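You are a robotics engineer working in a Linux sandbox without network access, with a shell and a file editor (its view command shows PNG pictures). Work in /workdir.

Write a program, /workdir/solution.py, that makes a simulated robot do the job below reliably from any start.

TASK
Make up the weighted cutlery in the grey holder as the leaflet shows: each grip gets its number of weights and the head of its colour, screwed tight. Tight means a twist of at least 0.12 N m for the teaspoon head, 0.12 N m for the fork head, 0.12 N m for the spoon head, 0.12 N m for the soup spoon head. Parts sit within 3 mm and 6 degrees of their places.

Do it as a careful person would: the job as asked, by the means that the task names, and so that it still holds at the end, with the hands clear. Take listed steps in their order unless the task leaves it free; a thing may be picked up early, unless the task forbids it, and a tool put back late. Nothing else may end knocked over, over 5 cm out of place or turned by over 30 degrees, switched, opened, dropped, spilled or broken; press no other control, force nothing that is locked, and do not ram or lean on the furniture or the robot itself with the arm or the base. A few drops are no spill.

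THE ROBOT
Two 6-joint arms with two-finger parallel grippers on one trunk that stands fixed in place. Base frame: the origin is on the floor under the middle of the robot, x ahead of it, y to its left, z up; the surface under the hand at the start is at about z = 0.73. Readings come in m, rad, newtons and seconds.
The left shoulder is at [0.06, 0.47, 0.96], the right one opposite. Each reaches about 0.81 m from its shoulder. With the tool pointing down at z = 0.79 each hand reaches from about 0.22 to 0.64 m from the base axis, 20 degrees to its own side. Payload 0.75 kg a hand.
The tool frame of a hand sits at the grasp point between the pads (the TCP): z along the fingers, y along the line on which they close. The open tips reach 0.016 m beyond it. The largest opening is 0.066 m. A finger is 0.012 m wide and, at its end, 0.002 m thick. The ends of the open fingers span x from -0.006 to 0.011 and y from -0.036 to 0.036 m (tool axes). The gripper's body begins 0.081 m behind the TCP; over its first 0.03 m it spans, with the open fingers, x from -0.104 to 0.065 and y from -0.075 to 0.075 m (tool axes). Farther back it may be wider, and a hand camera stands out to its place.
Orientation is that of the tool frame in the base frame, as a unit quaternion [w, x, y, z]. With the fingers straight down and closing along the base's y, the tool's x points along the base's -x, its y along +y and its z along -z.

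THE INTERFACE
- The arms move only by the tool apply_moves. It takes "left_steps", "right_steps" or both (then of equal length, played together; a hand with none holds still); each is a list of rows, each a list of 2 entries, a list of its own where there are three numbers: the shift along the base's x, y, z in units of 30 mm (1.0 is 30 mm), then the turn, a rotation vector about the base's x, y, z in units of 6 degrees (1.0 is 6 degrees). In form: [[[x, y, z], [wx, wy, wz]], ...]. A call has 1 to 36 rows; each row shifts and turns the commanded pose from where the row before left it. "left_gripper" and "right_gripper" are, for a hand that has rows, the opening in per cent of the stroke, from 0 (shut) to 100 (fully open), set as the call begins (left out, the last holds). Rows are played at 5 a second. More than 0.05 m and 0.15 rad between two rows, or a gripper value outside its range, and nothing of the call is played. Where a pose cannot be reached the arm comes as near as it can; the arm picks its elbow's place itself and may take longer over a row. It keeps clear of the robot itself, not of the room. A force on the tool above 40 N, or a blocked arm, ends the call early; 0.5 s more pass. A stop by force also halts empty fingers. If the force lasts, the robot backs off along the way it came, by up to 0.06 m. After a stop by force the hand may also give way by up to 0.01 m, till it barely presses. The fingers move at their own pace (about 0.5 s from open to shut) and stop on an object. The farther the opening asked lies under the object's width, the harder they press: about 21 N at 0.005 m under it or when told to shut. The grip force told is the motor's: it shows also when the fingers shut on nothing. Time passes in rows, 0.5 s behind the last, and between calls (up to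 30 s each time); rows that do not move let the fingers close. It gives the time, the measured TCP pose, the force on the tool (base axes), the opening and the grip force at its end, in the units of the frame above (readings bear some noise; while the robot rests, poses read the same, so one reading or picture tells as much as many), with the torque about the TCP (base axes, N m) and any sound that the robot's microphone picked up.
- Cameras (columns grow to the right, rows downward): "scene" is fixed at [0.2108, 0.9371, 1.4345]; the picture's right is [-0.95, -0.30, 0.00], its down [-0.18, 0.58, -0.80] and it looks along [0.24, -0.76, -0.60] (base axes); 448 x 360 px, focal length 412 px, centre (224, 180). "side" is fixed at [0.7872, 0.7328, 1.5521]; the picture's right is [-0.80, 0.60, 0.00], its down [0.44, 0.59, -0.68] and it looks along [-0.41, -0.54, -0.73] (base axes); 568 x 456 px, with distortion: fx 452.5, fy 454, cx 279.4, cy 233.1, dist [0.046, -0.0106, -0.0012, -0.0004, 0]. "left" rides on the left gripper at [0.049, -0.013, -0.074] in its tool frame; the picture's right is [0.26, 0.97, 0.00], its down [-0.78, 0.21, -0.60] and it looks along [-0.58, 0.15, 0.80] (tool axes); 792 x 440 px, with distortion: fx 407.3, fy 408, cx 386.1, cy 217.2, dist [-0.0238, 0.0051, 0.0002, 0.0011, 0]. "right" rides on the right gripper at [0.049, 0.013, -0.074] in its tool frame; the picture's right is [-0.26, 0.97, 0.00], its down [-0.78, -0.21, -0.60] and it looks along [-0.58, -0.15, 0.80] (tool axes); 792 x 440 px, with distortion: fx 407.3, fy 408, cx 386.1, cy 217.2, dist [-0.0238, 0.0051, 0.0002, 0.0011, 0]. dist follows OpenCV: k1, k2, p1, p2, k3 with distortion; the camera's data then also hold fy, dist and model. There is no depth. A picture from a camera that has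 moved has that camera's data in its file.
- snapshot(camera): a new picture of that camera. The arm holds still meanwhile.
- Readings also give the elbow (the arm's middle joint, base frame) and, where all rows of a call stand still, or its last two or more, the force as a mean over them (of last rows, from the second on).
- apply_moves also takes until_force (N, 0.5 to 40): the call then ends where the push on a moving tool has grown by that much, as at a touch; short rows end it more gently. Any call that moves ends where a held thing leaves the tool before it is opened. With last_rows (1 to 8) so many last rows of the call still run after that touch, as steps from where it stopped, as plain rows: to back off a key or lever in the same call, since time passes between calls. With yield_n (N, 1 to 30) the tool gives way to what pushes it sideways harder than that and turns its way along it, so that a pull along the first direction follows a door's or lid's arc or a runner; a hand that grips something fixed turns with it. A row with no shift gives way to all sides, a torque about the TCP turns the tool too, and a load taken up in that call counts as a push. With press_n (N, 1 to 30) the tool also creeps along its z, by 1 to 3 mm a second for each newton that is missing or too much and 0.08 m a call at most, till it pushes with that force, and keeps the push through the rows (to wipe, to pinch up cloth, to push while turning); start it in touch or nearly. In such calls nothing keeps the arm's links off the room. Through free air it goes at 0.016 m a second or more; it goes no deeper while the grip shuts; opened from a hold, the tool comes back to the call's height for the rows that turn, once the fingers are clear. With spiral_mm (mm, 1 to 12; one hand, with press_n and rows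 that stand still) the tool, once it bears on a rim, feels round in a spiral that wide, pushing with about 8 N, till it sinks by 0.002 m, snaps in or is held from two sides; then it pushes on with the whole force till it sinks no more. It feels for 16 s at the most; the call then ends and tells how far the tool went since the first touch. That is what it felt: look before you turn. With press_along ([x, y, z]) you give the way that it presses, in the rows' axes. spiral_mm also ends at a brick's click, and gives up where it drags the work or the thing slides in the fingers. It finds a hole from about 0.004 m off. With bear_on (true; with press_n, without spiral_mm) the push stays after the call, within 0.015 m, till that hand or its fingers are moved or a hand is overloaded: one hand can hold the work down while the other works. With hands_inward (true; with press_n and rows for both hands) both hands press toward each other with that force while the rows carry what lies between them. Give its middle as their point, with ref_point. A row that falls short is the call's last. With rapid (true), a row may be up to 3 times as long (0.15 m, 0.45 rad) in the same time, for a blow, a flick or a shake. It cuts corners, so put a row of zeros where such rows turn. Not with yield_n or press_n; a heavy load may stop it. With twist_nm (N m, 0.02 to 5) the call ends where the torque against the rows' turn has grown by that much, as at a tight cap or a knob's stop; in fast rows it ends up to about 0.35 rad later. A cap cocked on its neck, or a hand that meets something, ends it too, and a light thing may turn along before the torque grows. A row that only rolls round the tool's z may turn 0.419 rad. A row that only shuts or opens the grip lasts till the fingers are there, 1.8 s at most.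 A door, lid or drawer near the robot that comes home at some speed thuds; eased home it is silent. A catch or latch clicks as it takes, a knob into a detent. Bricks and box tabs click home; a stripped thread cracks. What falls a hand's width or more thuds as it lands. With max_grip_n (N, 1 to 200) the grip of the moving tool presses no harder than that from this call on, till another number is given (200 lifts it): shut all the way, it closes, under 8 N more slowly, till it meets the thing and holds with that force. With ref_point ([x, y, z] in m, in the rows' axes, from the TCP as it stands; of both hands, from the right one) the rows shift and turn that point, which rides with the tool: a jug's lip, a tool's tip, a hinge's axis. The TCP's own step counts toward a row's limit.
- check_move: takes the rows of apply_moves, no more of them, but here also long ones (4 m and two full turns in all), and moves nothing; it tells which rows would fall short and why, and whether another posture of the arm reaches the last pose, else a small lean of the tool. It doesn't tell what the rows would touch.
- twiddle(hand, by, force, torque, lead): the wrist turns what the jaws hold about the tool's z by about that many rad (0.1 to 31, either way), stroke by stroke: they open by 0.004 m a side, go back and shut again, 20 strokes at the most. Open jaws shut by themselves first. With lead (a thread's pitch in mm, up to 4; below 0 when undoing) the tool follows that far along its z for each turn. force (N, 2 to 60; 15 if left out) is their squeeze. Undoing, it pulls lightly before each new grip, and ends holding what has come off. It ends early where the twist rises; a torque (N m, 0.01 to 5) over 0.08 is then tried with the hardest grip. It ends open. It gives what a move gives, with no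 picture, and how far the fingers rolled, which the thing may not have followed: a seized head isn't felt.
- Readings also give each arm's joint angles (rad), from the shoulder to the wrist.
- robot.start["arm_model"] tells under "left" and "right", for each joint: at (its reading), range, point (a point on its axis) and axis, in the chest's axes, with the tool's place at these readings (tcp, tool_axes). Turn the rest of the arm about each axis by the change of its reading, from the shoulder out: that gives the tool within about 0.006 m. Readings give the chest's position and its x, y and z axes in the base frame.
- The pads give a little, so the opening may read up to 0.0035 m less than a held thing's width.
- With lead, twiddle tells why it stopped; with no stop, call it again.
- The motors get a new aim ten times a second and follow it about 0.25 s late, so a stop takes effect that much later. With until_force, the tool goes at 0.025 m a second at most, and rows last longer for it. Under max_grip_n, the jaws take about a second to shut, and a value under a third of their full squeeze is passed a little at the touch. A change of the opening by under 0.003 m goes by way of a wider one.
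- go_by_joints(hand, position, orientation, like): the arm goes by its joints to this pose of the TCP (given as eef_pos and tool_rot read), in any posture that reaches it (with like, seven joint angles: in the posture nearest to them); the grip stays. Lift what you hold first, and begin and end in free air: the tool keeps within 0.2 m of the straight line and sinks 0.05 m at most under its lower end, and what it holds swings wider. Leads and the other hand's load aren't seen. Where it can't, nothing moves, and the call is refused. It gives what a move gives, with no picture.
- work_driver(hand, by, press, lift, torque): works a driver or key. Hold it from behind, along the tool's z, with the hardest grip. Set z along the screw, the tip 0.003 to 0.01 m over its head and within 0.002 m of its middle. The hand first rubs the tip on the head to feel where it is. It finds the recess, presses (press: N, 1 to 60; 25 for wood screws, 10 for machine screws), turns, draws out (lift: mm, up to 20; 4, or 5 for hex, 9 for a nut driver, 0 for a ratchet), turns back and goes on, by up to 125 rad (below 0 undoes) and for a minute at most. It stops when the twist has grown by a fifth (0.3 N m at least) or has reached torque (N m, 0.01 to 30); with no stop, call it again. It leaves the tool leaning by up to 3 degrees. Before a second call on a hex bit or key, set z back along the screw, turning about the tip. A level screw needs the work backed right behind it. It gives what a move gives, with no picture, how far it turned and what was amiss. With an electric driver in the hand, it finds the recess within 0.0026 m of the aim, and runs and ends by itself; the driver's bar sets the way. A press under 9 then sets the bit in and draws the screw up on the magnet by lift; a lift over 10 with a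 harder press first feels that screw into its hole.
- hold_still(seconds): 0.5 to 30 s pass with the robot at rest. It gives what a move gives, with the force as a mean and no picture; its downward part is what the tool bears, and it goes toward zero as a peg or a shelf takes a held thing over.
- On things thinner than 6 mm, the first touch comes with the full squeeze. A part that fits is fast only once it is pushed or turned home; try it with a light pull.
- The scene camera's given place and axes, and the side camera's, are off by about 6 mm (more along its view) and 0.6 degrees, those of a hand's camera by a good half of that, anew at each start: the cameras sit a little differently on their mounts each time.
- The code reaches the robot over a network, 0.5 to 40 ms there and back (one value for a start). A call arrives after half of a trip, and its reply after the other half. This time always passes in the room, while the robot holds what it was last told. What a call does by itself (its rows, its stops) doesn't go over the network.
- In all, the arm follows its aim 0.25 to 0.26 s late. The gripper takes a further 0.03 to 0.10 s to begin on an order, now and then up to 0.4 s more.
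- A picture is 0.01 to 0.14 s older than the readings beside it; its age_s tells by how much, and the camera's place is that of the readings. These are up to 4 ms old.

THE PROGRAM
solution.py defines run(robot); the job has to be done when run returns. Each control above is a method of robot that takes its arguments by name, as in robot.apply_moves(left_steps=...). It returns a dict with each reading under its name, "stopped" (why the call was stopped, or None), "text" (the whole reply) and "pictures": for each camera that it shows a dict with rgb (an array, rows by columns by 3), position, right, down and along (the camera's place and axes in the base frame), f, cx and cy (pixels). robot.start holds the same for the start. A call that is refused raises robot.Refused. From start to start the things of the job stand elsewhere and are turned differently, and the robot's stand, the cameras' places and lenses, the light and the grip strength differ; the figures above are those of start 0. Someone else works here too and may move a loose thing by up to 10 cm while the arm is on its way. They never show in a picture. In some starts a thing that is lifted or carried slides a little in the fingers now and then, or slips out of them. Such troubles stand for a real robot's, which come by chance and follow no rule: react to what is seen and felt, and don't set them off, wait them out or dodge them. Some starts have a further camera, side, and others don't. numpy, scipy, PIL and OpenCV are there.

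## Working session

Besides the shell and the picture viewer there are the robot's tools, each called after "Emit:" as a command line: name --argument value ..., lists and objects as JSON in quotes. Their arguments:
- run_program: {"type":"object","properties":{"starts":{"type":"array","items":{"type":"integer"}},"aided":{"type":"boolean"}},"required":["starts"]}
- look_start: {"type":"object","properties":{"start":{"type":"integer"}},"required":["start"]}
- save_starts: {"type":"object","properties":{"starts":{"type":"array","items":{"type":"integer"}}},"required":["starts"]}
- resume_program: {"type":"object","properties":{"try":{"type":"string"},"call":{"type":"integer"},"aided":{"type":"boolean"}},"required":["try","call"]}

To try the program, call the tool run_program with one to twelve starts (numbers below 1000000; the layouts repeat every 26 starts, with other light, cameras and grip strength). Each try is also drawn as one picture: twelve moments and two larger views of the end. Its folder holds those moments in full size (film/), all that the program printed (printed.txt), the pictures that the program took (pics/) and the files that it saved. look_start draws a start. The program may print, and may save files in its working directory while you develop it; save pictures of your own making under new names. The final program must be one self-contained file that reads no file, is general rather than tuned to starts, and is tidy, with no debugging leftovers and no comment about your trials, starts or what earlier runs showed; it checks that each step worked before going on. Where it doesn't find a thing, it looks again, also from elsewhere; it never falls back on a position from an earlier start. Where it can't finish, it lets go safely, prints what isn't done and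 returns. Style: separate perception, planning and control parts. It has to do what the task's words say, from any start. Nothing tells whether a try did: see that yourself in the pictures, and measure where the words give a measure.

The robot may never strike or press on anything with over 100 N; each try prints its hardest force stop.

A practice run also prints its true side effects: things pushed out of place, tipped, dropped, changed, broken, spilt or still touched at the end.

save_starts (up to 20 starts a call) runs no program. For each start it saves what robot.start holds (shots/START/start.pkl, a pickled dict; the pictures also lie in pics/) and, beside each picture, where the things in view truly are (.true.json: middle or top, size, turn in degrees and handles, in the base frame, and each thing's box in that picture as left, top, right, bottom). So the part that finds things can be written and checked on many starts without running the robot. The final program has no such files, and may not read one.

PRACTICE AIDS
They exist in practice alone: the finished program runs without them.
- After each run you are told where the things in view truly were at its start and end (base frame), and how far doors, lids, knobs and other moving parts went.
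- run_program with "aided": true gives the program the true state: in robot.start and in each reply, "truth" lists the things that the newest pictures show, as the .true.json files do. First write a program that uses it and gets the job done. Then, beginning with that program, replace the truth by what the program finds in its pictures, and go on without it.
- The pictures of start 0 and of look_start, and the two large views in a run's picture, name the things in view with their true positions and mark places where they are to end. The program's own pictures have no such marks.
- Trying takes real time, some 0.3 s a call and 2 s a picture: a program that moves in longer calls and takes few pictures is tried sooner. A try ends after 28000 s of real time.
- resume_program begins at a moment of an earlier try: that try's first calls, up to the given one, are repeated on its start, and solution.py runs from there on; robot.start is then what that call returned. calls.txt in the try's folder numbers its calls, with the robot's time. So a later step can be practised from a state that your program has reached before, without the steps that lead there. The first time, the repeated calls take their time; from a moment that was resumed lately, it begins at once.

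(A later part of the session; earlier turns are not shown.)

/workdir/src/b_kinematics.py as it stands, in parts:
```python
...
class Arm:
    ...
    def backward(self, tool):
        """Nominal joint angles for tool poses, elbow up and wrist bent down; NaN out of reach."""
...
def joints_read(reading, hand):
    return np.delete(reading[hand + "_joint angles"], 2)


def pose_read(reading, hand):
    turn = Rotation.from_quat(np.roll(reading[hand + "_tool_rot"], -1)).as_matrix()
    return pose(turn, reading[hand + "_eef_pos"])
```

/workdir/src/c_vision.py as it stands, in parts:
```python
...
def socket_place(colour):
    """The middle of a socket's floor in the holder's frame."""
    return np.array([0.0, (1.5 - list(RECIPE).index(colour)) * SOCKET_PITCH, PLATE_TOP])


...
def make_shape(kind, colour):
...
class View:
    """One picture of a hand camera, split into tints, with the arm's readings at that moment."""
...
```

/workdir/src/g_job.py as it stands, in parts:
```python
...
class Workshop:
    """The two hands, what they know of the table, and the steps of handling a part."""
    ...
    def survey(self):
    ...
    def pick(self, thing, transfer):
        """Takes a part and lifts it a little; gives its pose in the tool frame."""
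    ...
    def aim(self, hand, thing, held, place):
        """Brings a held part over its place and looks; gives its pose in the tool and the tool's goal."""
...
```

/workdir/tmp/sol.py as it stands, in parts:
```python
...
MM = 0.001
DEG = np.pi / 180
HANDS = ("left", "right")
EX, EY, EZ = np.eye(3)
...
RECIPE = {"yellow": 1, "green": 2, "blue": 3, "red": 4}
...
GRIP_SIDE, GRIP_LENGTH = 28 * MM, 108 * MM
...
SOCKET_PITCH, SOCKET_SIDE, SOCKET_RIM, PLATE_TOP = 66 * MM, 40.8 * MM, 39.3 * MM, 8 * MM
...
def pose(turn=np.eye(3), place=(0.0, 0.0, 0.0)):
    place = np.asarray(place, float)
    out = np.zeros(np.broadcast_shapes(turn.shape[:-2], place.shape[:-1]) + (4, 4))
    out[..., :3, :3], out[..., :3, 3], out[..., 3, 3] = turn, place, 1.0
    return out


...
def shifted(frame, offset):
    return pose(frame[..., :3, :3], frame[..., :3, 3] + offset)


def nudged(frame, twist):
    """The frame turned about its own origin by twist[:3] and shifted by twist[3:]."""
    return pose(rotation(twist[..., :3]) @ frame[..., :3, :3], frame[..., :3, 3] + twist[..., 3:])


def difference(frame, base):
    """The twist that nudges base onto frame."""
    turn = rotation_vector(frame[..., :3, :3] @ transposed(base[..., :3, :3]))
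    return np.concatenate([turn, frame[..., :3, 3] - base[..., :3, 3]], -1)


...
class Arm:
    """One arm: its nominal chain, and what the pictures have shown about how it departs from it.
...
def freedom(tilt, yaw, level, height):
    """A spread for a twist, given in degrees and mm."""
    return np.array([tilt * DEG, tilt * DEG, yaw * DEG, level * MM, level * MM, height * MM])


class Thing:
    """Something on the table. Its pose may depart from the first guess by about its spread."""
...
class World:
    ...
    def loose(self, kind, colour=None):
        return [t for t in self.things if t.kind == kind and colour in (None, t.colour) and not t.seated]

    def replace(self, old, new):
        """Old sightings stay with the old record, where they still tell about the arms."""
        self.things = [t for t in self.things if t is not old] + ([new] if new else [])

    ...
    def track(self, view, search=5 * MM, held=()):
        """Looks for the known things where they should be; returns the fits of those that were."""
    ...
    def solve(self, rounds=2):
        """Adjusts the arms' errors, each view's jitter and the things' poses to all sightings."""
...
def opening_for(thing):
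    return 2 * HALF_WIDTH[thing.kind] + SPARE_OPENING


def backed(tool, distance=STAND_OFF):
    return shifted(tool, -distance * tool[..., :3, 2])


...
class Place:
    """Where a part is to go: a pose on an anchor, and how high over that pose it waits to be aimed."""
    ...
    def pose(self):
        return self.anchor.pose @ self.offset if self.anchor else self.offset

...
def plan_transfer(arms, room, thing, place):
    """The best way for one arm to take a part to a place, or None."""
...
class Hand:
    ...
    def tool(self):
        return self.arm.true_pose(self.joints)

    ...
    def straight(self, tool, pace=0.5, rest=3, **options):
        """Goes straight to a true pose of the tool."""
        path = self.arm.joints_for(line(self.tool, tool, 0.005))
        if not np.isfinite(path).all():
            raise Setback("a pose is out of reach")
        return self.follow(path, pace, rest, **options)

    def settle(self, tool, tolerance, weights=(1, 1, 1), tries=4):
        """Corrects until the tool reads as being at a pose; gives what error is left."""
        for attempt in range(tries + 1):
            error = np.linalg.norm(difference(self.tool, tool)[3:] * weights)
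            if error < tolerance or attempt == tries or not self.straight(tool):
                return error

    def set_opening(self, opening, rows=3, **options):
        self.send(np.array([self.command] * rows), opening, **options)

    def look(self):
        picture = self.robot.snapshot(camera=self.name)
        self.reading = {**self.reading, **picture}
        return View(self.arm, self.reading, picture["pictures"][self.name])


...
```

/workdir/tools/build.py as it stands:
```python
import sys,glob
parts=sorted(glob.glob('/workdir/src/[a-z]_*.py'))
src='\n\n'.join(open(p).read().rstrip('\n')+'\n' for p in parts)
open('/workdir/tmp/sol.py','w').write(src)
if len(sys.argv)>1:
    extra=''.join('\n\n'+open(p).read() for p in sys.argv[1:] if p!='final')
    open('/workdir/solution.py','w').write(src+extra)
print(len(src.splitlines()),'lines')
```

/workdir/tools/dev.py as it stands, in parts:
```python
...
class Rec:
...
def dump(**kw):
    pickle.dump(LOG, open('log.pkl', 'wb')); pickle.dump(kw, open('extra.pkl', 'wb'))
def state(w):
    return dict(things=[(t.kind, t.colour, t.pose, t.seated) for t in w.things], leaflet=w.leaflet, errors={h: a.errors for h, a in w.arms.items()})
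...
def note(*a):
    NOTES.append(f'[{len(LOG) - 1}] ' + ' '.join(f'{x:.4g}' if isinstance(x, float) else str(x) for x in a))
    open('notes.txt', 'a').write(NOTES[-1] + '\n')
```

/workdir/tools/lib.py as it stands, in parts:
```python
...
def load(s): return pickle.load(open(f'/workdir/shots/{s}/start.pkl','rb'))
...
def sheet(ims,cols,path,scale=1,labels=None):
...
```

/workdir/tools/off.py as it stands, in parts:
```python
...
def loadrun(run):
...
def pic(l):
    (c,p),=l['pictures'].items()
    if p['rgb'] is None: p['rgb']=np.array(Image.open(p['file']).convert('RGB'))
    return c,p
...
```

View /workdir/start0/pics/000_scene.png

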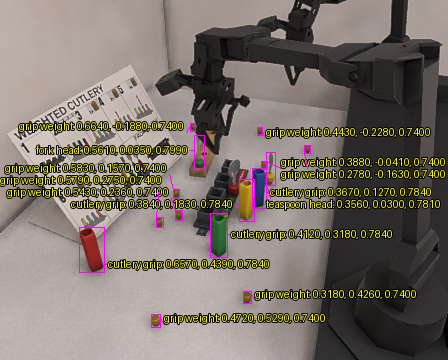

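View /workdir/start0/pics/000_left.png

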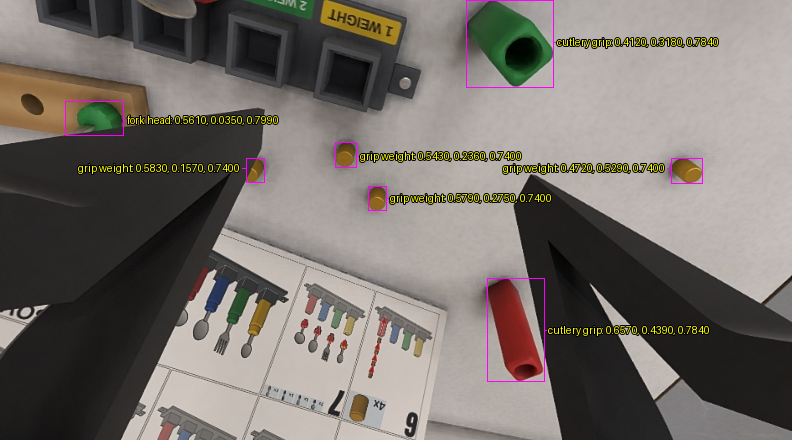

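```bash
cd /workdir && cat >> tools/dev.py <<'EOF'
import copy, os
def save(w, name, **extra):
    """checkpoint for resume_program"""
    robots = {n: h.robot for n, h in w.hands.items()}
    class P(pickle.Pickler):
        def reducer_override(s, o):
            if isinstance(o, View):
                return (_bare, (), {k: v for k, v in o.__dict__.items() if k not in ('rgb', 'tints', 'hue')})
            return NotImplemented
        def persistent_id(s, o):
            if isinstance(o, Rec): return 'robot'
            if isinstance(o, Shape): return ('shape',) + next(k for k in _KEYS if make_shape(*k) is o)
            if (isinstance(o, type) or callable(o)) and getattr(o, '__name__', None) in globals() and globals()[o.__name__] is o and getattr(o, '__module__', '') == __name__: return ('g', o.__name__)
            return None
    for h in w.hands.values(): h.reading = {k: v for k, v in h.reading.items() if k != 'pictures'}
    P(open(f'ck_{name}.pkl', 'wb')).dump((w, extra)); note('CHECKPOINT', name)
def _bare(): return View.__new__(View)
_KEYS = [(k, c) for k in ('grip', 'head') for c in RECIPE] + [('weight', 'brass'), ('rack', 'wood'), ('holder', 'grey')]
def restore(path, robot):
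    class Q(pickle.Unpickler):
        def persistent_load(s, p): return robot if p == 'robot' else make_shape(*p[1:]) if p[0] == 'shape' else globals()[p[1]]
    return Q(open(path, 'rb')).load()
EOF
cat >> src/g_job.py <<'EOF'

    def lower(self, hand, goal, mouth):
        """Lines a held part up just over an opening and lowers it; gives how far short it stayed."""
        entry = shifted(goal, EZ * mouth)
        hand.straight(entry)
        error = hand.settle(entry, 0.7 * MM, (1, 1, 0.3))
        note("entry", error / MM, difference(hand.tool, entry) * U, hand.reading[hand.name + "_force"])
        hand.straight(shifted(goal, -EZ * 2 * MM), pace=0.2)
        note("down", difference(hand.tool, goal) * U, hand.reading[hand.name + "_force"], hand.width)
        return hand.tool[2, 3] - goal[2, 3]

    def let_go(self, hand, thing):
        hand.set_opening(opening_for(thing), 4)
        note("open", hand.reading["text"][-120:].replace("\n", " | "))
        hand.straight(backed(hand.tool, 30 * MM))
        return hand.look()
EOF
cat > tmp/e2.py <<'EOF'
def run(robot):
    robot = Rec(robot); t0 = time.time()
    print(os.getcwd(), os.cpu_count(), os.path.exists('/workdir/src'), __name__)
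    w = Workshop(robot); W = w.world
    try:
        w.survey()
        print('survey', time.time() - t0, [len([x for x in W.things if x.kind == k]) for k in ('grip', 'weight', 'head', 'rack')], [str(x) for x in W.things if not x.upright])
        save(w, 'survey'); G = {}
        def carry(t, place, mouth):
            tr = plan_transfer(list(w.arms.values()), w.room, t, place)
            if tr is None: note('NO PLAN', t); return None
            note('plan', t, tr.arm.hand, 'lean', np.arccos(-tr.pick[2, 2]) / DEG)
            held = w.pick(t, tr); hand = w.hands[tr.arm.hand]
            held, goal = w.aim(hand, t, held, place)
            w.lower(hand, goal, mouth)
            there = hand.tool @ held
            view = w.let_go(hand, t)
            return view, there
        for c in RECIPE:
            try:
                r = carry(W.loose('grip', c)[0], Place(W.holder, pose(place=socket_place(c)), SOCKET_RIM - PLATE_TOP + 12 * MM), SOCKET_RIM - PLATE_TOP + 3 * MM)
            except Setback as e:
                note('SETBACK', e); continue
            if r:
                g = Thing('grip', c, W.holder.pose @ pose(place=socket_place(c)), freedom(1.5, 3, 1, 1)); g.seated = True; W.things.append(g); G[c] = g
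                f = W.track(r[0]); W.solve(); note('seated', g in f and f[g].quality, difference(g.pose, g.guess) * U)
        save(w, 'grips', G=G)
        for c in ('yellow', 'green'):
            for _ in range(RECIPE[c]):
                try:
                    r = carry(max(W.loose('weight'), key=lambda t: t.pose[1, 3]), Place(G[c], pose(place=EZ * (GRIP_LENGTH - 6 * MM)), 26 * MM), 9 * MM)
                except Setback as e:
                    note('SETBACK', e); continue
        save(w, 'weights', G=G)
    except Exception:
        traceback.print_exc()
    print('total', time.time() - t0)
    dump(**state(W))
EOF
python3 tools/build.py tools/dev.py tmp/e2.py
```

```text
1529 lines
```

Emit:
run_program --starts '[22,0]' --aided true

```text
start 22: the program ran to its end; ended at 210 s after 103 calls; force stops 0; side effects: none; picture: runs/008_start22/film.png
truly, at the start (base frame, m): cutlery grip middle [0.288, 0.464, 0.784], turned 11.0 degrees; grip weight middle [0.387, 0.222, 0.74], turned 126.0 degrees; cutlery grip middle [0.347, 0.439, 0.784], turned 170.0 degrees; grip weight middle [0.558, 0.258, 0.74], turned 94.0 degrees; grip weight middle [0.386, 0.013, 0.74], turned -153.0 degrees; cutlery grip middle [0.589, 0.576, 0.784], turned 129.0 degrees; grip weight middle [0.58, 0.139, 0.74], turned 34.0 degrees; grip weight middle [0.394, -0.216, 0.74], turned -42.0 degrees; grip weight middle [0.511, 0.179, 0.74], turned 72.0 degrees; cutlery grip middle [0.501, 0.329, 0.784], turned -103.0 degrees; grip weight middle [0.354, 0.104, 0.74], turned -35.0 degrees; grip weight middle [0.444, 0.498, 0.74], turned -36.0 degrees; grip weight middle [0.533, 0.017, 0.74], turned -93.0 degrees; grip weight middle [0.7, 0.315, 0.74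], turned -168.0 degrees; teaspoon head middle [0.662, -0.296, 0.781], turned 0.0 degrees; fork head middle [0.563, -0.115, 0.799], turned -102.0 degrees
truly, at the end (base frame, m): cutlery grip middle [0.47, 0.174, 0.792], turned 0.0 degrees; grip weight middle [0.387, 0.222, 0.74], turned 126.0 degrees; cutlery grip middle [0.471, 0.109, 0.792], turned 180.0 degrees; grip weight middle [0.558, 0.258, 0.74], turned 94.0 degrees; grip weight middle [0.386, 0.013, 0.74], turned -153.0 degrees; cutlery grip middle [0.473, 0.413, 0.744], turned 168.0 degrees; grip weight middle [0.58, 0.139, 0.74], turned 34.0 degrees; grip weight middle [0.394, -0.216, 0.74], turned -42.0 degrees; grip weight middle [0.511, 0.179, 0.74], turned 72.0 degrees; cutlery grip middle [0.501, 0.278, 0.744], turned -4.0 degrees; grip weight middle [0.354, 0.104, 0.74], turned -35.0 degrees; grip weight middle [0.533, 0.017, 0.74], turned -93.0 degrees; grip weight middle [0.7, 0.315, 0.74], turned -168.0 degrees; teaspoon head middle [0.662, -0.296, 0.781], turned 0.0 degrees; fork head middle [0.563, -0.115, 0.799], turned -102.0 degrees; spoon head middle [0.3, -0.116, 0.79], turned -147.0 degrees
/workdir/runs/008_start22 2 True <run_path>
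survey 134.27200484275818 [4, 10, 4, 1] []
total 289.1525378227234

start 0: the program ran to its end; ended at 318 s after 177 calls; force stops 0; side effects: none; picture: runs/008_start0/film.png
truly, at the start (base frame, m): cutlery grip middle [0.384, 0.183, 0.784], turned -23.0 degrees; grip weight middle [0.443, -0.228, 0.74], turned -121.0 degrees; cutlery grip middle [0.412, 0.318, 0.784], turned -119.0 degrees; grip weight middle [0.543, 0.236, 0.74], turned 174.0 degrees; grip weight middle [0.664, -0.188, 0.74], turned 42.0 degrees; cutlery grip middle [0.367, 0.127, 0.784], turned 34.0 degrees; grip weight middle [0.318, 0.426, 0.74], turned -53.0 degrees; grip weight middle [0.388, -0.041, 0.74], turned -118.0 degrees; grip weight middle [0.472, 0.529, 0.74], turned 69.0 degrees; cutlery grip middle [0.657, 0.439, 0.784], turned -129.0 degrees; grip weight middle [0.576, -0.228, 0.74], turned 152.0 degrees; grip weight middle [0.579, 0.275, 0.74], turned 40.0 degrees; grip weight middle [0.278, -0.163, 0.74], turned 180.0 degrees; grip weight middle [0.583, 0.157, 0.74], turned 173.0 degrees; teaspoon head middle [0.356, 0.03, 0.781], turned -52.0 degrees; fork head middle [0.561, 0.035, 0.799], turned -84.0 degrees
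truly, at the end (base frame, m): cutlery grip middle [0.47, 0.224, 0.792], turned 90.0 degrees; grip weight middle [0.443, -0.228, 0.74], turned -121.0 degrees; cutlery grip middle [0.47, 0.158, 0.792], turned -180.0 degrees; grip weight middle [0.543, 0.236, 0.74], turned 174.0 degrees; grip weight middle [0.664, -0.188, 0.74], turned 42.0 degrees; cutlery grip middle [0.512, 0.062, 0.777], turned -180.0 degrees; grip weight middle [0.469, 0.158, 0.754], turned -77.0 degrees; grip weight middle [0.388, -0.041, 0.74], turned -118.0 degrees; grip weight middle [0.471, 0.225, 0.754], turned 32.0 degrees; cutlery grip middle [0.47, 0.026, 0.792], turned -180.0 degrees; grip weight middle [0.576, -0.228, 0.74], turned 152.0 degrees; grip weight middle [0.47, 0.157, 0.774], turned 54.0 degrees; grip weight middle [0.278, -0.163, 0.74], turned 180.0 degrees; grip weight middle [0.583, 0.157, 0.74], turned 173.0 degrees; teaspoon head middle [0.356, 0.03, 0.781], turned -52.0 degrees; fork head middle [0.561, 0.035, 0.799], turned -83.0 degrees
/workdir/runs/008_start0 2 True <run_path>
survey 138.65030932426453 [4, 10, 3, 1] ['brass weight']
total 425.5045201778412
```

```bash
cd /workdir && cat runs/008_start22/notes.txt | cut -c1-200; echo; cat runs/008_start0/notes.txt | cut -c1-200
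```

```text
[39] CHECKPOINT survey
[39] plan yellow grip left lean 9.938
[46] pick yellow grip error 5.608 [-0.47 -1.48  0.9   3.61 -2.18  4.16] width 0.0273 32.7
[51] held [-1.05  0.3  -0.11  0.27  3.03 -0.32]
[51] anchor True [ 0.01 -0.05 -0.01  0.23  0.06  0.05]
[53] entry 0.3742 [ 0.14 -0.17 -0.3   0.17  0.19 -0.9 ] [1.5, -1.0, 1.4]
[54] down [ 0.04 -0.18 -0.4   0.32 -0.09 -0.87] [0.3, -1.1, 2.8] 0.0273
[55] open : [3.665, -2.269] | chest position: [0.0002, -0.0, 0.9601] | chest axes: [[1.0, 0.0, 0.0], [0.0, 1.0, 0.0], [0.0, 0.0, 1.0]]
[57] seated 1 [-0.03  0.4   0.21  0.01  0.01 -1.24]
[57] plan green grip left lean 9.995
[64] pick green grip error 0.8247 [ 0.12 -0.29 -0.57 -0.72  0.85 -0.56] width 0.027 32.7
[69] held [ 0.61  0.27 -0.24 -0.29 -0.69  0.05]
[69] anchor True [ 0.01 -0.01 -0.02  0.03 -0.12  0.07]
[70] entry 0.6255 [-0.09 -0.43 -0.24  0.6  -0.17  0.26] [0.5, -1.1, 1.8]
[71] down [-0.1  -0.1   0.13  0.31  0.46 -1.15] [1.2, -2.0, 5.0] 0.027
[72] open : [3.665, -2.269] | chest position: [0.0002, -0.0, 0.9601] | chest axes: [[1.0, 0.0, 0.0], [0.0, 1.0, 0.0], [0.0, 0.0, 1.0]]
[74] seated 1 [-0.06  0.24 -0.01  0.09  0.19 -1.27]
[74] plan blue grip left lean 9.97
[83] pick blue grip error 1.681 [-0.4  -0.3   0.2   1.73  0.08  0.92] width 0.0272 33.3
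[84] SETBACK there is no clear way
[84] plan red grip left lean 20
[88] SETBACK the red grip is not where it was
[88] CHECKPOINT grips
[88] plan brass weight left lean 0.01076
[93] pick brass weight error 0.4864 [-0.24 -0.26  0.5   0.44 -0.01 -0.05] width 0.0145 32.8
[97] held None
[97] anchor True [-0.   -0.02 -0.01  0.1   0.02 -0.08]
[99] entry 0.5453 [ 0.36 -0.08 -0.48  0.06  0.52 -0.54] [6.8, -4.8, -0.9]
[100] down [-0.25  0.26  0.   -1.17 -1.26 -2.21] [1.9, -0.9, 3.2] 0.0145
[101] open 7, -3.142] | chest position: [0.0001, -0.0, 0.9601] | chest axes: [[1.0, 0.0, 0.0001], [0.0, 1.0, 0.0], [-0.0001, 0.0, 1.0]]
[103] NO PLAN brass weight
[103] NO PLAN brass weight
[103] CHECKPOINT weights

[39] CHECKPOINT survey
[39] plan yellow grip left lean 9.978
[44] pick yellow grip error 0.8128 [ 0.07  0.04 -0.07 -0.55 -0.08  0.39] width 0.0272 21.3
[49] held [-0.52  0.12 -0.21 -0.26  0.89  0.64]
[49] anchor True [-0.02 -0.04 -0.    0.01  0.06  0.25]
[50] entry 0.3788 [ 0.01  0.11 -0.1   0.03  0.33 -0.62] [0.4, -0.8, 1.6]
[51] down [-0.07  0.12  0.33  0.3   0.63 -0.45] [0.2, -1.6, 1.8] 0.0272
[52] open : [3.665, -2.269] | chest position: [0.0001, -0.0, 0.9601] | chest axes: [[1.0, 0.0, 0.0], [0.0, 1.0, 0.0], [0.0, 0.0, 1.0]]
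[54] seated 1 [-0.08  0.19 -0.11 -0.02  0.01 -1.36]
[54] plan green grip left lean 9.922
[62] pick green grip error 1.046 [ 0.09 -0.14  0.08  0.28  0.71 -0.22] width 0.0274 21
[67] held [ 0.44  0.22 -0.28  0.07 -0.71  0.56]
[67] anchor False [ 0.05 -0.   -0.04  0.07  0.06 -0.01]
[70] entry 0.4718 [ 0.12  0.32  0.13 -0.42  0.05 -0.73] [1.2, 0.5, -3.7]
[71] down [-0.23 -0.49 -0.02  0.06  0.15  2.08] [0.4, 0.0, 2.3] 0.0274
[72] open f: [1.92, -4.014] | chest position: [0.0001, -0.0, 0.9601] | chest axes: [[1.0, 0.0, 0.0], [0.0, 1.0, 0.0], [0.0, 0.0, 1.0]]
[74] seated 0.94 [ 0.04  0.04 -0.27  0.    0.07 -1.53]
[74] plan blue grip left lean 9.865
[83] pick blue grip error 2.395 [-0.03  0.22 -0.21 -0.85 -1.96  0.69] width 0.0271 21
[88] held [-0.8   0.06  0.67 -0.61  2.06  0.94]
[88] anchor True [ 0.03  0.01 -0.01 -0.    0.08  0.11]
[93] entry 1.383 [-0.18 -0.42  0.14  0.67  0.99  2.33] [3.9, -2.1, 16.4]
[94] down [ -0.87  -0.39  -1.26  -3.63 -10.95   1.91] [6.6, -6.3, 13.2] 0.0271
[95] open f: [2.094, -3.84] | chest position: [0.0001, -0.0, 0.9601] | chest axes: [[1.0, 0.0, 0.0], [0.0, 1.0, 0.0], [0.0, 0.0, 1.0]]
[97] seated False [0. 0. 0. 0. 0. 0.]
[97] plan red grip left lean 19.96
[106] pick red grip error 1.467 [ 0.15 -0.14  0.01  1.21  0.44  1.11] width 0.0273 21.4
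[111] held [ 0.57  0.06 -0.14 -0.44 -0.71  0.74]
[111] anchor False [ 0.01 -0.02 -0.03 -0.01 -0.05 -0.27]
[116] entry 2.085 [-0.41 -0.46 -0.08  2.08  0.04  0.49] [8.1, -6.9, -1.2]
[117] down [-0.25 -0.3  -0.06  0.1  -1.89  2.78] [0.2, -0.1, 1.5] 0.0273
[118] open f: [2.094, -3.84] | chest position: [0.0001, -0.0, 0.9601] | chest axes: [[1.0, 0.0, 0.0], [0.0, 1.0, 0.0], [0.0, 0.0, 1.0]]
[120] seated 0.9811 [ 0.27  0.07  0.25 -0.02 -0.21 -1.6 ]
[120] CHECKPOINT grips
[120] plan brass weight left lean 10
[127] pick brass weight error 0.437 [ 0.43 -0.17 -0.16  1.19  0.85  0.42] width 0.0148 21.4
[132] held None
[132] anchor True [ 0.01 -0.02  0.    0.05  0.18  0.15]
[133] entry 0.6039 [-0.42  0.08  0.1   0.34  0.3  -1.34] [-1.4, 0.8, 0.7]
[134] down [ 0.12  0.21  0.08  0.61  0.47 -1.  ] [0.9, 0.2, 2.5] 0.0148
[135] open : [3.142, -2.793] | chest position: [0.0001, -0.0, 0.9601] | chest axes: [[1.0, 0.0, 0.0], [0.0, 1.0, 0.0], [0.0, 0.0, 1.0]]
[137] plan brass weight left lean 0.01254
[144] pick brass weight error 1.091 [-0.32 -0.26 -0.08 -0.4  -0.27  0.98] width 0.0147 20.8
[148] held [-0.11 -0.72  0.1  -0.03  0.2  -0.69]
[148] anchor True [ 0.04 -0.02  0.02 -0.13  0.04  0.24]
[153] entry 1.081 [ 0.05  0.18 -0.29 -0.06 -0.66  2.84] [-5.1, 4.1, -1.1]
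[154] down [-0.23 -0.12 -0.1   0.62  0.62 -2.12] [0.1, 0.6, 4.0] 0.0147
[155] open ] | chest position: [0.0, -0.0, 0.9601] | chest axes: [[1.0, 0.0, 0.0001], [0.0, 1.0, 0.0], [-0.0001, 0.0, 1.0]] | heard: thud
[157] plan brass weight left lean 9.981
[163] pick brass weight error 0.8888 [-0.57 -0.16 -0.21  0.13 -0.95  0.4 ] width 0.0147 20
[168] held [-0.06 -0.14  0.05 -1.1   0.66  2.74]
[168] anchor True [ 0.02  0.01  0.02 -0.12  0.19  0.36]
[173] entry 0.8074 [ 0.02  0.04 -0.07 -0.54 -0.16  1.93] [1.4, -1.6, -3.6]
[174] down [-0.28 -0.65 -0.18  1.34 -0.1   0.13] [0.5, -0.2, 2.0] 0.0147
[175] open : [3.316, -2.618] | chest position: [0.0001, -0.0, 0.9601] | chest axes: [[1.0, 0.0, 0.0], [0.0, 1.0, 0.0], [0.0, 0.0, 1.0]]
[177] CHECKPOINT weights
```

View /workdir/runs/008_start22/film.png

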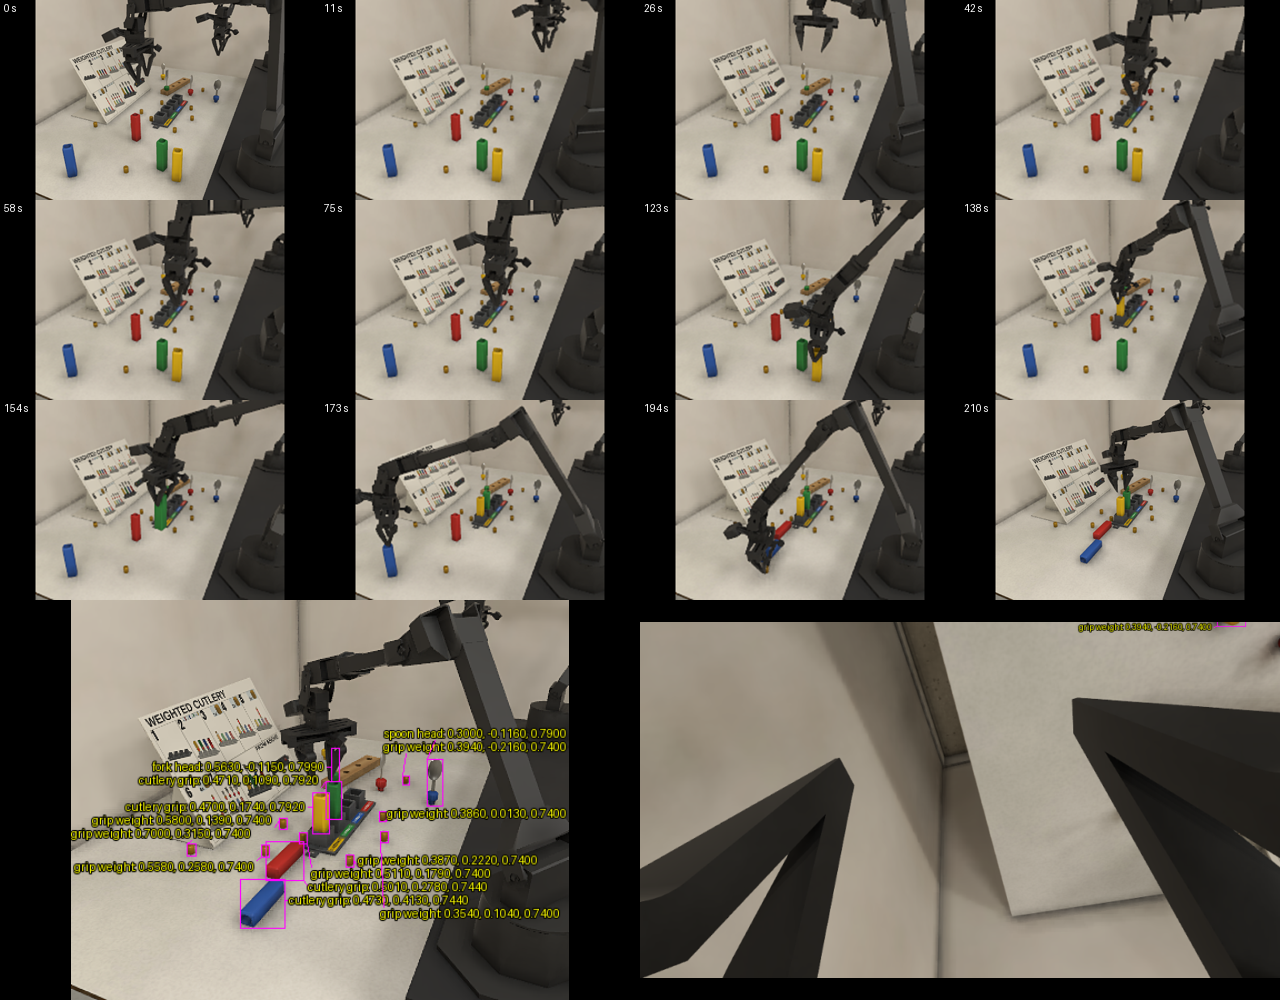

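```bash
cd /workdir && cat > tmp/v1.py <<'EOF'
from off import *
run=sys.argv[1]; calls=[int(a) for a in sys.argv[2:]]
L,X=loadrun(run)
sheet([pic(L[c])[1]['rgb'] for c in calls],2 if len(calls)<7 else 3,'/workdir/tmp/v.png',1 if len(calls)<7 else 0.75,calls)
EOF
./py - <<'EOF'
from off import *
L,X=loadrun('008_start0')
print([i for i,l in enumerate(L) if l['call']=='snapshot'])
EOF
./py tmp/v1.py 008_start0 41 49 54 67 88 97 124 132 137
```

```text
[5, 7, 9, 11, 13, 15, 20, 22, 24, 26, 28, 30, 32, 34, 37, 39, 41, 49, 54, 58, 67, 74, 78, 88, 97, 101, 111, 120, 124, 132, 137, 140, 148, 157, 160, 168, 177]
```

View /workdir/tmp/v.png

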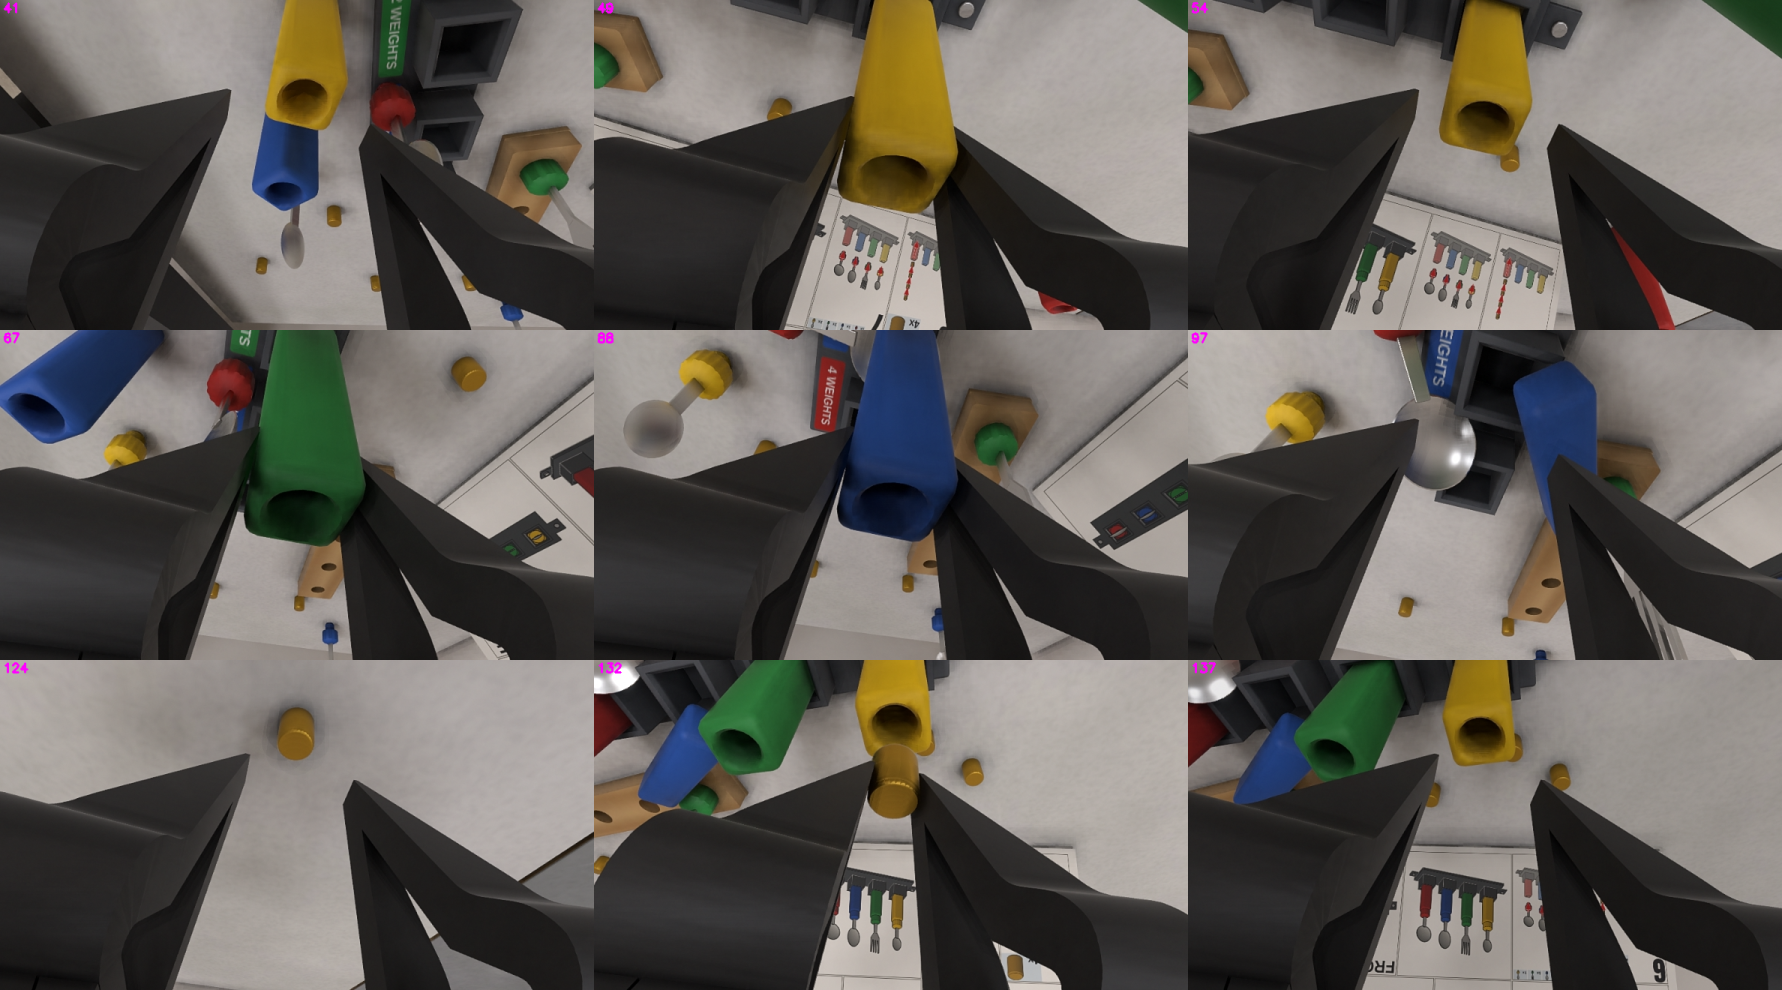

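```bash
cd /workdir && cat > tmp/m3.py <<'EOF'
from off import *
def commands(L,arms):
    cmd={h:pose_read(L[0],h) for h in HANDS}; out=[]
    for i,l in enumerate(L):
        if l['call']=='apply_moves':
            for h in HANDS:
                rows=l['kw'].get(h+'_steps')
                if rows is None: continue
                for s,t in rows: cmd[h]=nudged(cmd[h],np.r_[np.array(t)*6*DEG,np.array(s)*.03])
                out.append((i,h,cmd[h].copy(),len(rows)))
                if l['stopped'] or 'out of reach' in l['text']: cmd[h]=pose_read(l,h)
    return out
if __name__=='__main__':
    run=sys.argv[1]; a,b=int(sys.argv[2]),int(sys.argv[3])
    L,X=loadrun(run); arms={h:Arm(h,L[0]) for h in HANDS}; prev={}
    np.set_printoptions(precision=1)
    for i,h,c,n in commands(L,arms):
        A=arms[h]; qc=A.backward(c); qm=A.backward(pose_read(L[i],h))
        if a<=i<=b and h in prev:
            print(i,h[0],n,'dcmd',(qc-prev[h][0])*1e3,'dmeas',(qm-prev[h][1])*1e3,'lag',(qc-qm)*1e3,'F',np.array(L[i][h+'_force']),L[i]['stopped'] or '')
        prev[h]=(qc,qm)
EOF
./py tmp/m3.py 008_start22 38 64 | cut -c1-230; ./py tmp/m3.py 008_start0 108 117 | cut -c1-230;  ./py tmp/m3.py 008_start0 145 154 | cut -c1-230
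```

```text
38 l 20 dcmd [ -624.8  -361.9   495.4   163.1   -61.5 -2642.2] dmeas [ -630.7  -327.7   457.1   188.2   -26.7 -2646.3] lag [  4.  -42.5  38.9 -15.5 -37.9   7.2] F [ 6.8 -5.   0.8] 
40 l 23 dcmd [-470.8 -755.4 1477.5  -42.6 -882.2 1969.7] dmeas [-461.9 -812.1 1511.7  -51.6 -906.2 1968.1] lag [ -5.   14.1   4.7  -6.5 -13.9   8.8] F [ 3.6 -0.9 -0.5] 
42 l 7 dcmd [ -17.2  225.6  -12.3   -0.  -145.8   14.7] dmeas [ -16.3  212.7    0.2   -2.7 -139.5   18.6] lag [ -5.8  27.   -7.8  -3.9 -20.2   4.9] F [-3.9 -0.1  0.3] 
43 l 4 dcmd [ -3.7  37.4  10.9  -8.3 -67.4   5.9] dmeas [ -5.6  33.1   3.4  -0.1 -72.   -2.2] lag [ -3.9  31.3  -0.4 -12.1 -15.6  13.1] F [ 0.9 -0.9  1.9] 
44 l 4 dcmd [ 1.9  4.3 -9.2 -8.2 12.8  8.1] dmeas [ -3.4   6.1  -0.9 -11.3  10.    8.2] lag [  1.4  29.5  -8.6  -9.  -12.9  13.1] F [-2.5  0.   0.6] 
45 l 4 dcmd [  5.3 -32.    0.1  14.4 -13.6  -0. ] dmeas [  8.1 -19.4   0.3  10.2 -12.1  11.4] lag [ -1.4  16.8  -8.8  -4.8 -14.4   1.6] F [ 1.6  0.8 -1.8] 
46 l 5 dcmd [0. 0. 0. 0. 0. 0.] dmeas [ 3.5 -0.1  0.5 -3.2 -2.1  8.3] lag [ -4.9  16.9  -9.3  -1.6 -12.3  -6.6] F [-0.2  0.2  0.5] 
47 l 2 dcmd [ -0.  -97.2 -32.2  21.7 136.6 -26.1] dmeas [ -2.6 -95.5 -24.7  24.4 129.3 -39.8] lag [ -2.2  15.1 -16.8  -4.3  -4.9   7. ] F [-0.6 -0.3 -3.6] 
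48 l 6 dcmd [  -0.  -252.1 -205.4   29.2  455.7  -40.7] dmeas [   5.3 -241.3 -210.7   21.9  452.6  -23.8] lag [ -7.5   4.4 -11.5   3.   -1.9  -9.9] F [ 0.8 -0.1 -3.8] 
49 l 14 dcmd [  588.    946.4 -1084.8   -72.7   189.1   396.8] dmeas [  581.9   946.1 -1078.7   -75.    178.4   390.2] lag [ -1.5   4.7 -17.6   5.3   8.8  -3.2] F [-5.5  4.5 -1.2] 
50 l 7 dcmd [   6.    44.2  127.4    1.4 -194.9   32.8] dmeas [   5.9   41.4  113.4    2.9 -189.    36.6] lag [-1.4  7.4 -3.7  3.8  2.9 -7. ] F [ 1.  -0.6  2.3] 
52 l 4 dcmd [ -1.7   7.9  31.3  20.6 -43.8 -11.2] dmeas [ -0.9   7.6  30.9  16.6 -41.3 -10.4] lag [-2.1  7.8 -3.2  7.8  0.5 -7.8] F [1.5 0.1 2.2] 
53 l 4 dcmd [ -0.8   0.4   0.5 -18.7  -2.4   1.9] dmeas [ -0.2   1.    3.  -11.2  -6.8  -2. ] lag [-2.7  7.1 -5.8  0.3  4.9 -3.8] F [ 1.5 -1.   1.4] 
54 l 10 dcmd [ -0.6  55.9  33.3  -4.9 -87.2  17. ] dmeas [ -0.4  53.5  33.8  -6.6 -88.   11. ] lag [-3.   9.5 -6.3  2.   5.6  2.2] F [ 0.3 -1.1  2.8] 
55 l 4 dcmd [0. 0. 0. 0. 0. 0.] dmeas [-0.1  0.1  2.3 -4.9 -2.2 11. ] lag [-2.9  9.4 -8.6  6.9  7.9 -8.8] F [ 1.1 -0.8  1. ] 
56 l 7 dcmd [  6.6 -92.8  -8.1  16.5  70.7  -4.5] dmeas [  1.5 -61.9  -3.1  17.2  72.8  -7.6] lag [  2.3 -21.5 -13.7   6.2   5.7  -5.8] F [ 1.2 -0.6 -3.9] 
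58 l 1 dcmd [ -0.  -35.  -31.6   5.2  66.1  -9.3] dmeas [  0.4 -32.9 -34.9   5.   67.6  -5.2] lag [  1.8 -23.6 -10.4   6.3   4.3  -9.9] F [-0.1  0.1 -4.2] 
59 l 10 dcmd [-561.6 -649.   912.6  129.4 -270.1 -816.7] dmeas [-567.9 -667.6  883.3  145.9 -240.7 -847.7] lag [  8.2  -5.1  18.9 -10.3 -25.1  21.2] F [ 3.9 -0.5 -0.6] 
60 l 3 dcmd [   6.4  102.4   53.4  -26.2 -107.1   30.2] dmeas [   2.7   70.1   67.4  -22.8 -110.1   27.6] lag [ 11.9  27.3   4.9 -13.7 -22.1  23.8] F [ 0.6 -0.8  2.7] 
62 l 7 dcmd [   5.1  115.3    6.1   21.8 -130.7   -3. ] dmeas [  11.9  121.1    9.    19.2 -135.8    5.9] lag [  5.   21.5   1.9 -11.1 -16.9  14.8] F [0.1 0.  2.4] 
63 l 4 dcmd [ -6.4  38.1   0.6 -18.5 -42.2  -9. ] dmeas [ -7.4  33.    8.3  -3.3 -51.3 -25.6] lag [  6.   26.6  -5.7 -26.3  -7.8  31.4] F [ 0.3 -0.9  2.4] 
64 l 5 dcmd [0. 0. 0. 0. 0. 0.] dmeas [-1.4  3.1 -0.9 -4.3 -0.3  4.2] lag [  7.4  23.5  -4.8 -22.   -7.5  27.2] F [ 0.5 -0.2  5.6] 
108 l 6 dcmd [   0.   -57.5 -273.   -33.1  344.1   86.9] dmeas [   1.   -65.7 -306.9  -34.4  356.8   89.7] lag [  6.3 -32.7  40.8 -20.9 -27.6  11.8] F [-8.  -0.3 -2.5] 
109 l 17 dcmd [ 762.3   73.1 -126.1   47.5   83.8 -125.8] dmeas [ 759.    65.2 -119.8   43.3   85.7 -113.4] lag [  9.6 -24.8  34.5 -16.7 -29.5  -0.6] F [-2.3  1.6  0.1] 
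110 l 7 dcmd [   3.3   20.9  280.    18.5 -287.5  -85.7] dmeas [   0.5   -3.3  303.3   18.8 -298.7 -102.2] lag [ 12.4  -0.6  11.2 -17.  -18.4  15.9] F [ 1.4 -0.6  3.5] 
112 l 4 dcmd [  4.2  20.1 -13.9  -7.8 -18.5  12.9] dmeas [  2.4  26.9  -6.8  -0.6 -12.9   6.6] lag [ 14.2  -7.5   4.  -24.3 -24.   22.2] F [-5.4  5.7 -0.2] 
113 l 4 dcmd [  1.8 -29.7  19.   -2.   -5.6   2.3] dmeas [ 2.5 -0.4  2.8 -0.6 -0.9  2.4] lag [ 13.4 -36.8  20.2 -25.7 -28.8  22.2] F [ 7.2 -7.  -1.5] 
114 l 4 dcmd [-3.5 -6.5  3.1 -1.4 -4.8 -0.1] dmeas [ 0.6 -1.7  6.  -4.6 -7.3  6.7] lag [  9.3 -41.6  17.3 -22.5 -26.3  15.5] F [ 8.3 -6.7 -1.8] 
115 l 4 dcmd [ -1.4  -4.8 -16.    8.5  12.  -10.7] dmeas [-0.1 -5.3 -5.8  4.2  9.5 -3.8] lag [  8.  -41.1   7.1 -18.2 -23.7   8.5] F [ 0.5 -1.  -3.4] 
116 l 4 dcmd [ -1.3   0.5  15.9  -6.3 -16.5  -3. ] dmeas [ -3.9  -1.7   7.1   1.3 -18.2 -11. ] lag [ 10.7 -39.   15.9 -25.8 -22.   16.5] F [ 8.1 -6.9 -1.2] 
117 l 10 dcmd [  5.3  66.6  40.9  15.2 -72.  -18.8] dmeas [  5.   38.7  35.2   8.6 -68.6 -16.1] lag [ 11.  -11.   21.6 -19.2 -25.5  13.8] F [ 0.2 -0.1  1.5] 
145 l 2 dcmd [ -0.  -93.9 -15.4  -2.1 105.6   2.3] dmeas [  0.8 -91.9  -9.5 -15.8 106.9   9.7] lag [ 12.1   7.2 -10.9 -30.3 -10.9  43.6] F [-1.1 -0.2 -4.4] 
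146 l 5 dcmd [  -1.  -354.    83.4    1.3  283.1   -6.6] dmeas [  -5.8 -360.7   68.1   -6.6  286.7    5.1] lag [ 16.8  13.9   4.4 -22.4 -14.6  31.9] F [ 3.   0.3 -3.1] 
147 l 16 dcmd [  480.4   827.9 -1338.6    20.4   524.9    50.1] dmeas [  486.8   834.7 -1321.     10.6   503.4    69.5] lag [ 10.5   7.1 -13.2 -12.6   6.9  12.6] F [-5.3  5.4 -0.3] 
149 l 4 dcmd [ -9.5  -0.4  18.4   6.8 -15.2 -27.2] dmeas [ -6.9   0.7   6.3   7.4 -11.  -25.4] lag [  7.8   6.   -1.2 -13.3   2.8  10.8] F [ 0.1 -0.3  1.5] 
150 l 4 dcmd [  0.  -23.9 -14.1  -5.9  14.8   6.2] dmeas [  0.5   0.8 -10.2  -6.   16.2   7.6] lag [  7.4 -18.8  -5.  -13.2   1.3   9.4] F [ 0.2  0.9 -2. ] 
151 l 4 dcmd [ -0.4  -1.9  22.3  10.7 -20.4  -9.4] dmeas [  0.8  -1.4  18.1   0.9 -19.4  -3.9] lag [  6.2 -19.3  -0.9  -3.4   0.4   3.9] F [ 6.6 -5.2 -0.7] 
152 l 4 dcmd [ -1.2  -0.5 -22.    4.5  18.   -1.5] dmeas [ 0.6 -1.8 -3.6  6.7  5.2  2.2] lag [  4.3 -17.9 -19.4  -5.5  13.1   0.2] F [-0.4  0.  -3.9] 
153 l 4 dcmd [-1.9 24.2 -5.4 -7.5  3.3 -3.7] dmeas [ -1.2   1.9 -16.2  -1.   16.6  -8.3] lag [  3.7   4.4  -8.6 -12.   -0.2   4.8] F [-5.1  4.1 -1.1] 
154 l 7 dcmd [ -0.6  12.3  38.9  -1.1 -50.7   8.4] dmeas [ -3.    9.8  30.8   0.8 -47.7  -0.5] lag [  6.1   6.8  -0.4 -14.   -3.1  13.6] F [0.1 0.6 4. ] 
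```

```bash
cd /workdir && cat > tmp/m4.py <<'EOF'
from m3 import *
run=sys.argv[1]; a,b=int(sys.argv[2]),int(sys.argv[3])
L,X=loadrun(run); arms={h:Arm(h,L[0]) for h in HANDS}; prev={}
np.set_printoptions(precision=1)
for i,h,c,n in commands(L,arms):
    A=arms[h]; m=pose_read(L[i],h); q=joints_read(L[i],h)
    if a<=i<=b and h in prev:
        print(i,n,'t %.2f'%(L[i]['time']-L[i-1]['time']),'dcmd',difference(c,prev[h][0])*1e3,'dmeas',difference(m,prev[h][1])*1e3,'dq',(q-prev[h][2])*1e3,'q-fine',(q-A.backward(m))*1e3)
    prev[h]=(c,m,q)
print(L[b]['text']); print(L[b]['kw'])
EOF
./py tmp/m4.py 008_start0 147 153 | cut -c1-330; ./py tmp/m4.py 008_start22 40 45 | head -5| cut -c1-330
```

```text
147 16 t 3.70 dcmd [  11.1    3.3 -377.   184.8 -287.6   20.5] dmeas [  14.6    5.2 -377.9  185.2 -285.    16.3] dq [  485.   834. -1321.    11.   503.    68.] q-fine [-1.9  0.3 -3.   1.6  2.2 -2.1]
149 4 t 1.80 dcmd [ -2.3   8.5 -16.9   0.5   4.2  -5.2] dmeas [ -7.2   3.  -17.1   1.5   1.5  -2.3] dq [ -5.   2.   7.   5. -12. -25.] q-fine [-0.1  1.6 -2.4 -0.9  1.2 -1.6]
150 4 t 1.30 dcmd [-10.3 -22.2   5.7   3.1  -1.   16.7] dmeas [8.7 1.  6.5 0.3 1.  2.6] dq [ 0.  0. -9. -5. 16.  9.] q-fine [-0.5  0.7 -1.1  0.1  1.  -0.2]
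151 4 t 1.30 dcmd [-7.8  7.3 -7.7 -2.8 -0.2 -5.6] dmeas [-2.5 -1.  -5.8 -1.3  0.2 -4.5] dq [  2.  -2.  18.   1. -18.  -4.] q-fine [ 0.7  0.2 -1.3  0.3  2.4 -0.4]
152 4 t 1.40 dcmd [-5.9 -0.9  2.2  1.9 -1.7  6.6] dmeas [-5.1  3.7  3.8 -0.9 -1.3  1.9] dq [ 0.  0. -5.  7.  7.  0.] q-fine [ 0.   2.  -2.7  0.6  4.1 -2.5]
153 4 t 1.30 dcmd [ 19.7  12.7  -3.5   0.7   2.5 -11. ] dmeas [ 2.6  1.4 -6.2  1.4  0.   3.7] dq [  0.   0. -14.  -1.  14.  -7.] q-fine [ 1.3  0.1 -0.5  0.6  1.6 -1.3]
time: 283.9
left_eef_pos: [0.474, 0.1533, 0.876]
left_tool_rot: [0.006, 0.322, 0.946, 0.032]
left_force: [-5.1, 4.1, -1.1]
left_mean force: [-4.28, 3.43, -0.98]
left_torque: [-0.07, -0.17, 0.01]
left_grip_width: 0.0147
left_grip_force: 21.0
left_joint angles: [0.679, 0.677, 0.0, 1.168, -0.066, 1.309, 0.038]
left_elbow: [0.2419, 0.3216, 1.1585]
right_eef_pos: [0.2985, -0.4882, 1.0622]
right_tool_rot: [0.018, -0.001, 0.999, 0.05]
right_force: [0.3, 0.0, 0.4]
right_mean force: [0.24, 0.04, -0.12]
right_torque: [-0.02, 0.01, 0.03]
right_grip_width: 0.0663
right_grip_force: 0.1
right_joint angles: [-0.162, -0.412, 0.0, 1.976, 0.105, 1.559, -0.166]
right_elbow: [-0.0058, -0.461, 1.26]
left joints allow a turn about the tool's z of: [2.967, -2.967]
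chest position: [0.0001, -0.0, 0.9601]
chest axes: [[1.0, 0.0, 0.0], [0.0, 1.0, 0.0], [0.0, 0.0, 1.0]]
{'left_steps': [[[np.float64(0.02350993749336191), np.float64(0.0846446922117263), np.float64(-0.36652324651470874)], [np.float64(0.1884020002555963), np.float64(0.12149608105680602), np.float64(-0.03347141515832735)]], [[np.float64(0.0), np.float64(0.0), np.float64(0.0)], [np.float64(0.0), np.float64(0.0), np.float64(0.0)]], [[
40 23 t 31.50 dcmd [-343.5 -156.4 2335.1 -196.9  236.8 -145.8] dmeas [-303.5 -185.6 2336.5 -198.   237.3 -133. ] dq [-461. -813. 1515.  -54. -908. 1974.] q-fine [ 1.8  1.   0.  -3.4  0.4  4.2]
42 7 t 2.30 dcmd [ -9.2  68.3  20.9   8.4   0.6 -42.6] dmeas [ -6.1  73.8  22.7   4.3   1.2 -42.5] dq [ -19.  213.    0.    2. -141.   11.] q-fine [-0.9  1.3 -0.2  1.2 -1.1 -3.4]
43 4 t 1.30 dcmd [ -3.5 -18.8  -1.6   3.3   0.   -8.7] dmeas [ -7.9 -34.6  -1.2   8.2  -0.6  -6. ] dq [ -5.  33.   1.  -2. -68.   0.] q-fine [-0.3  1.3 -2.6 -0.7  2.9 -1.2]
44 4 t 1.30 dcmd [5.  7.1 0.2 1.1 0.5 0.5] dmeas [ 7.  14.4  2.9 -2.2  2.1 -1.5] dq [ -2.   5.   0. -12.   5.  10.] q-fine [ 1.1  0.1 -1.7 -1.4 -2.1  0.7]
45 4 t 1.40 dcmd [-12.6 -44.6   5.6   6.7  -3.2   7.9] dmeas [-11.2 -30.9  10.6   4.6  -3.3   4.8] dq [  7. -19.   0.  11.  -8.  10.] q-fine [ 0.   0.5 -2.  -0.5  2.  -0.7]
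```

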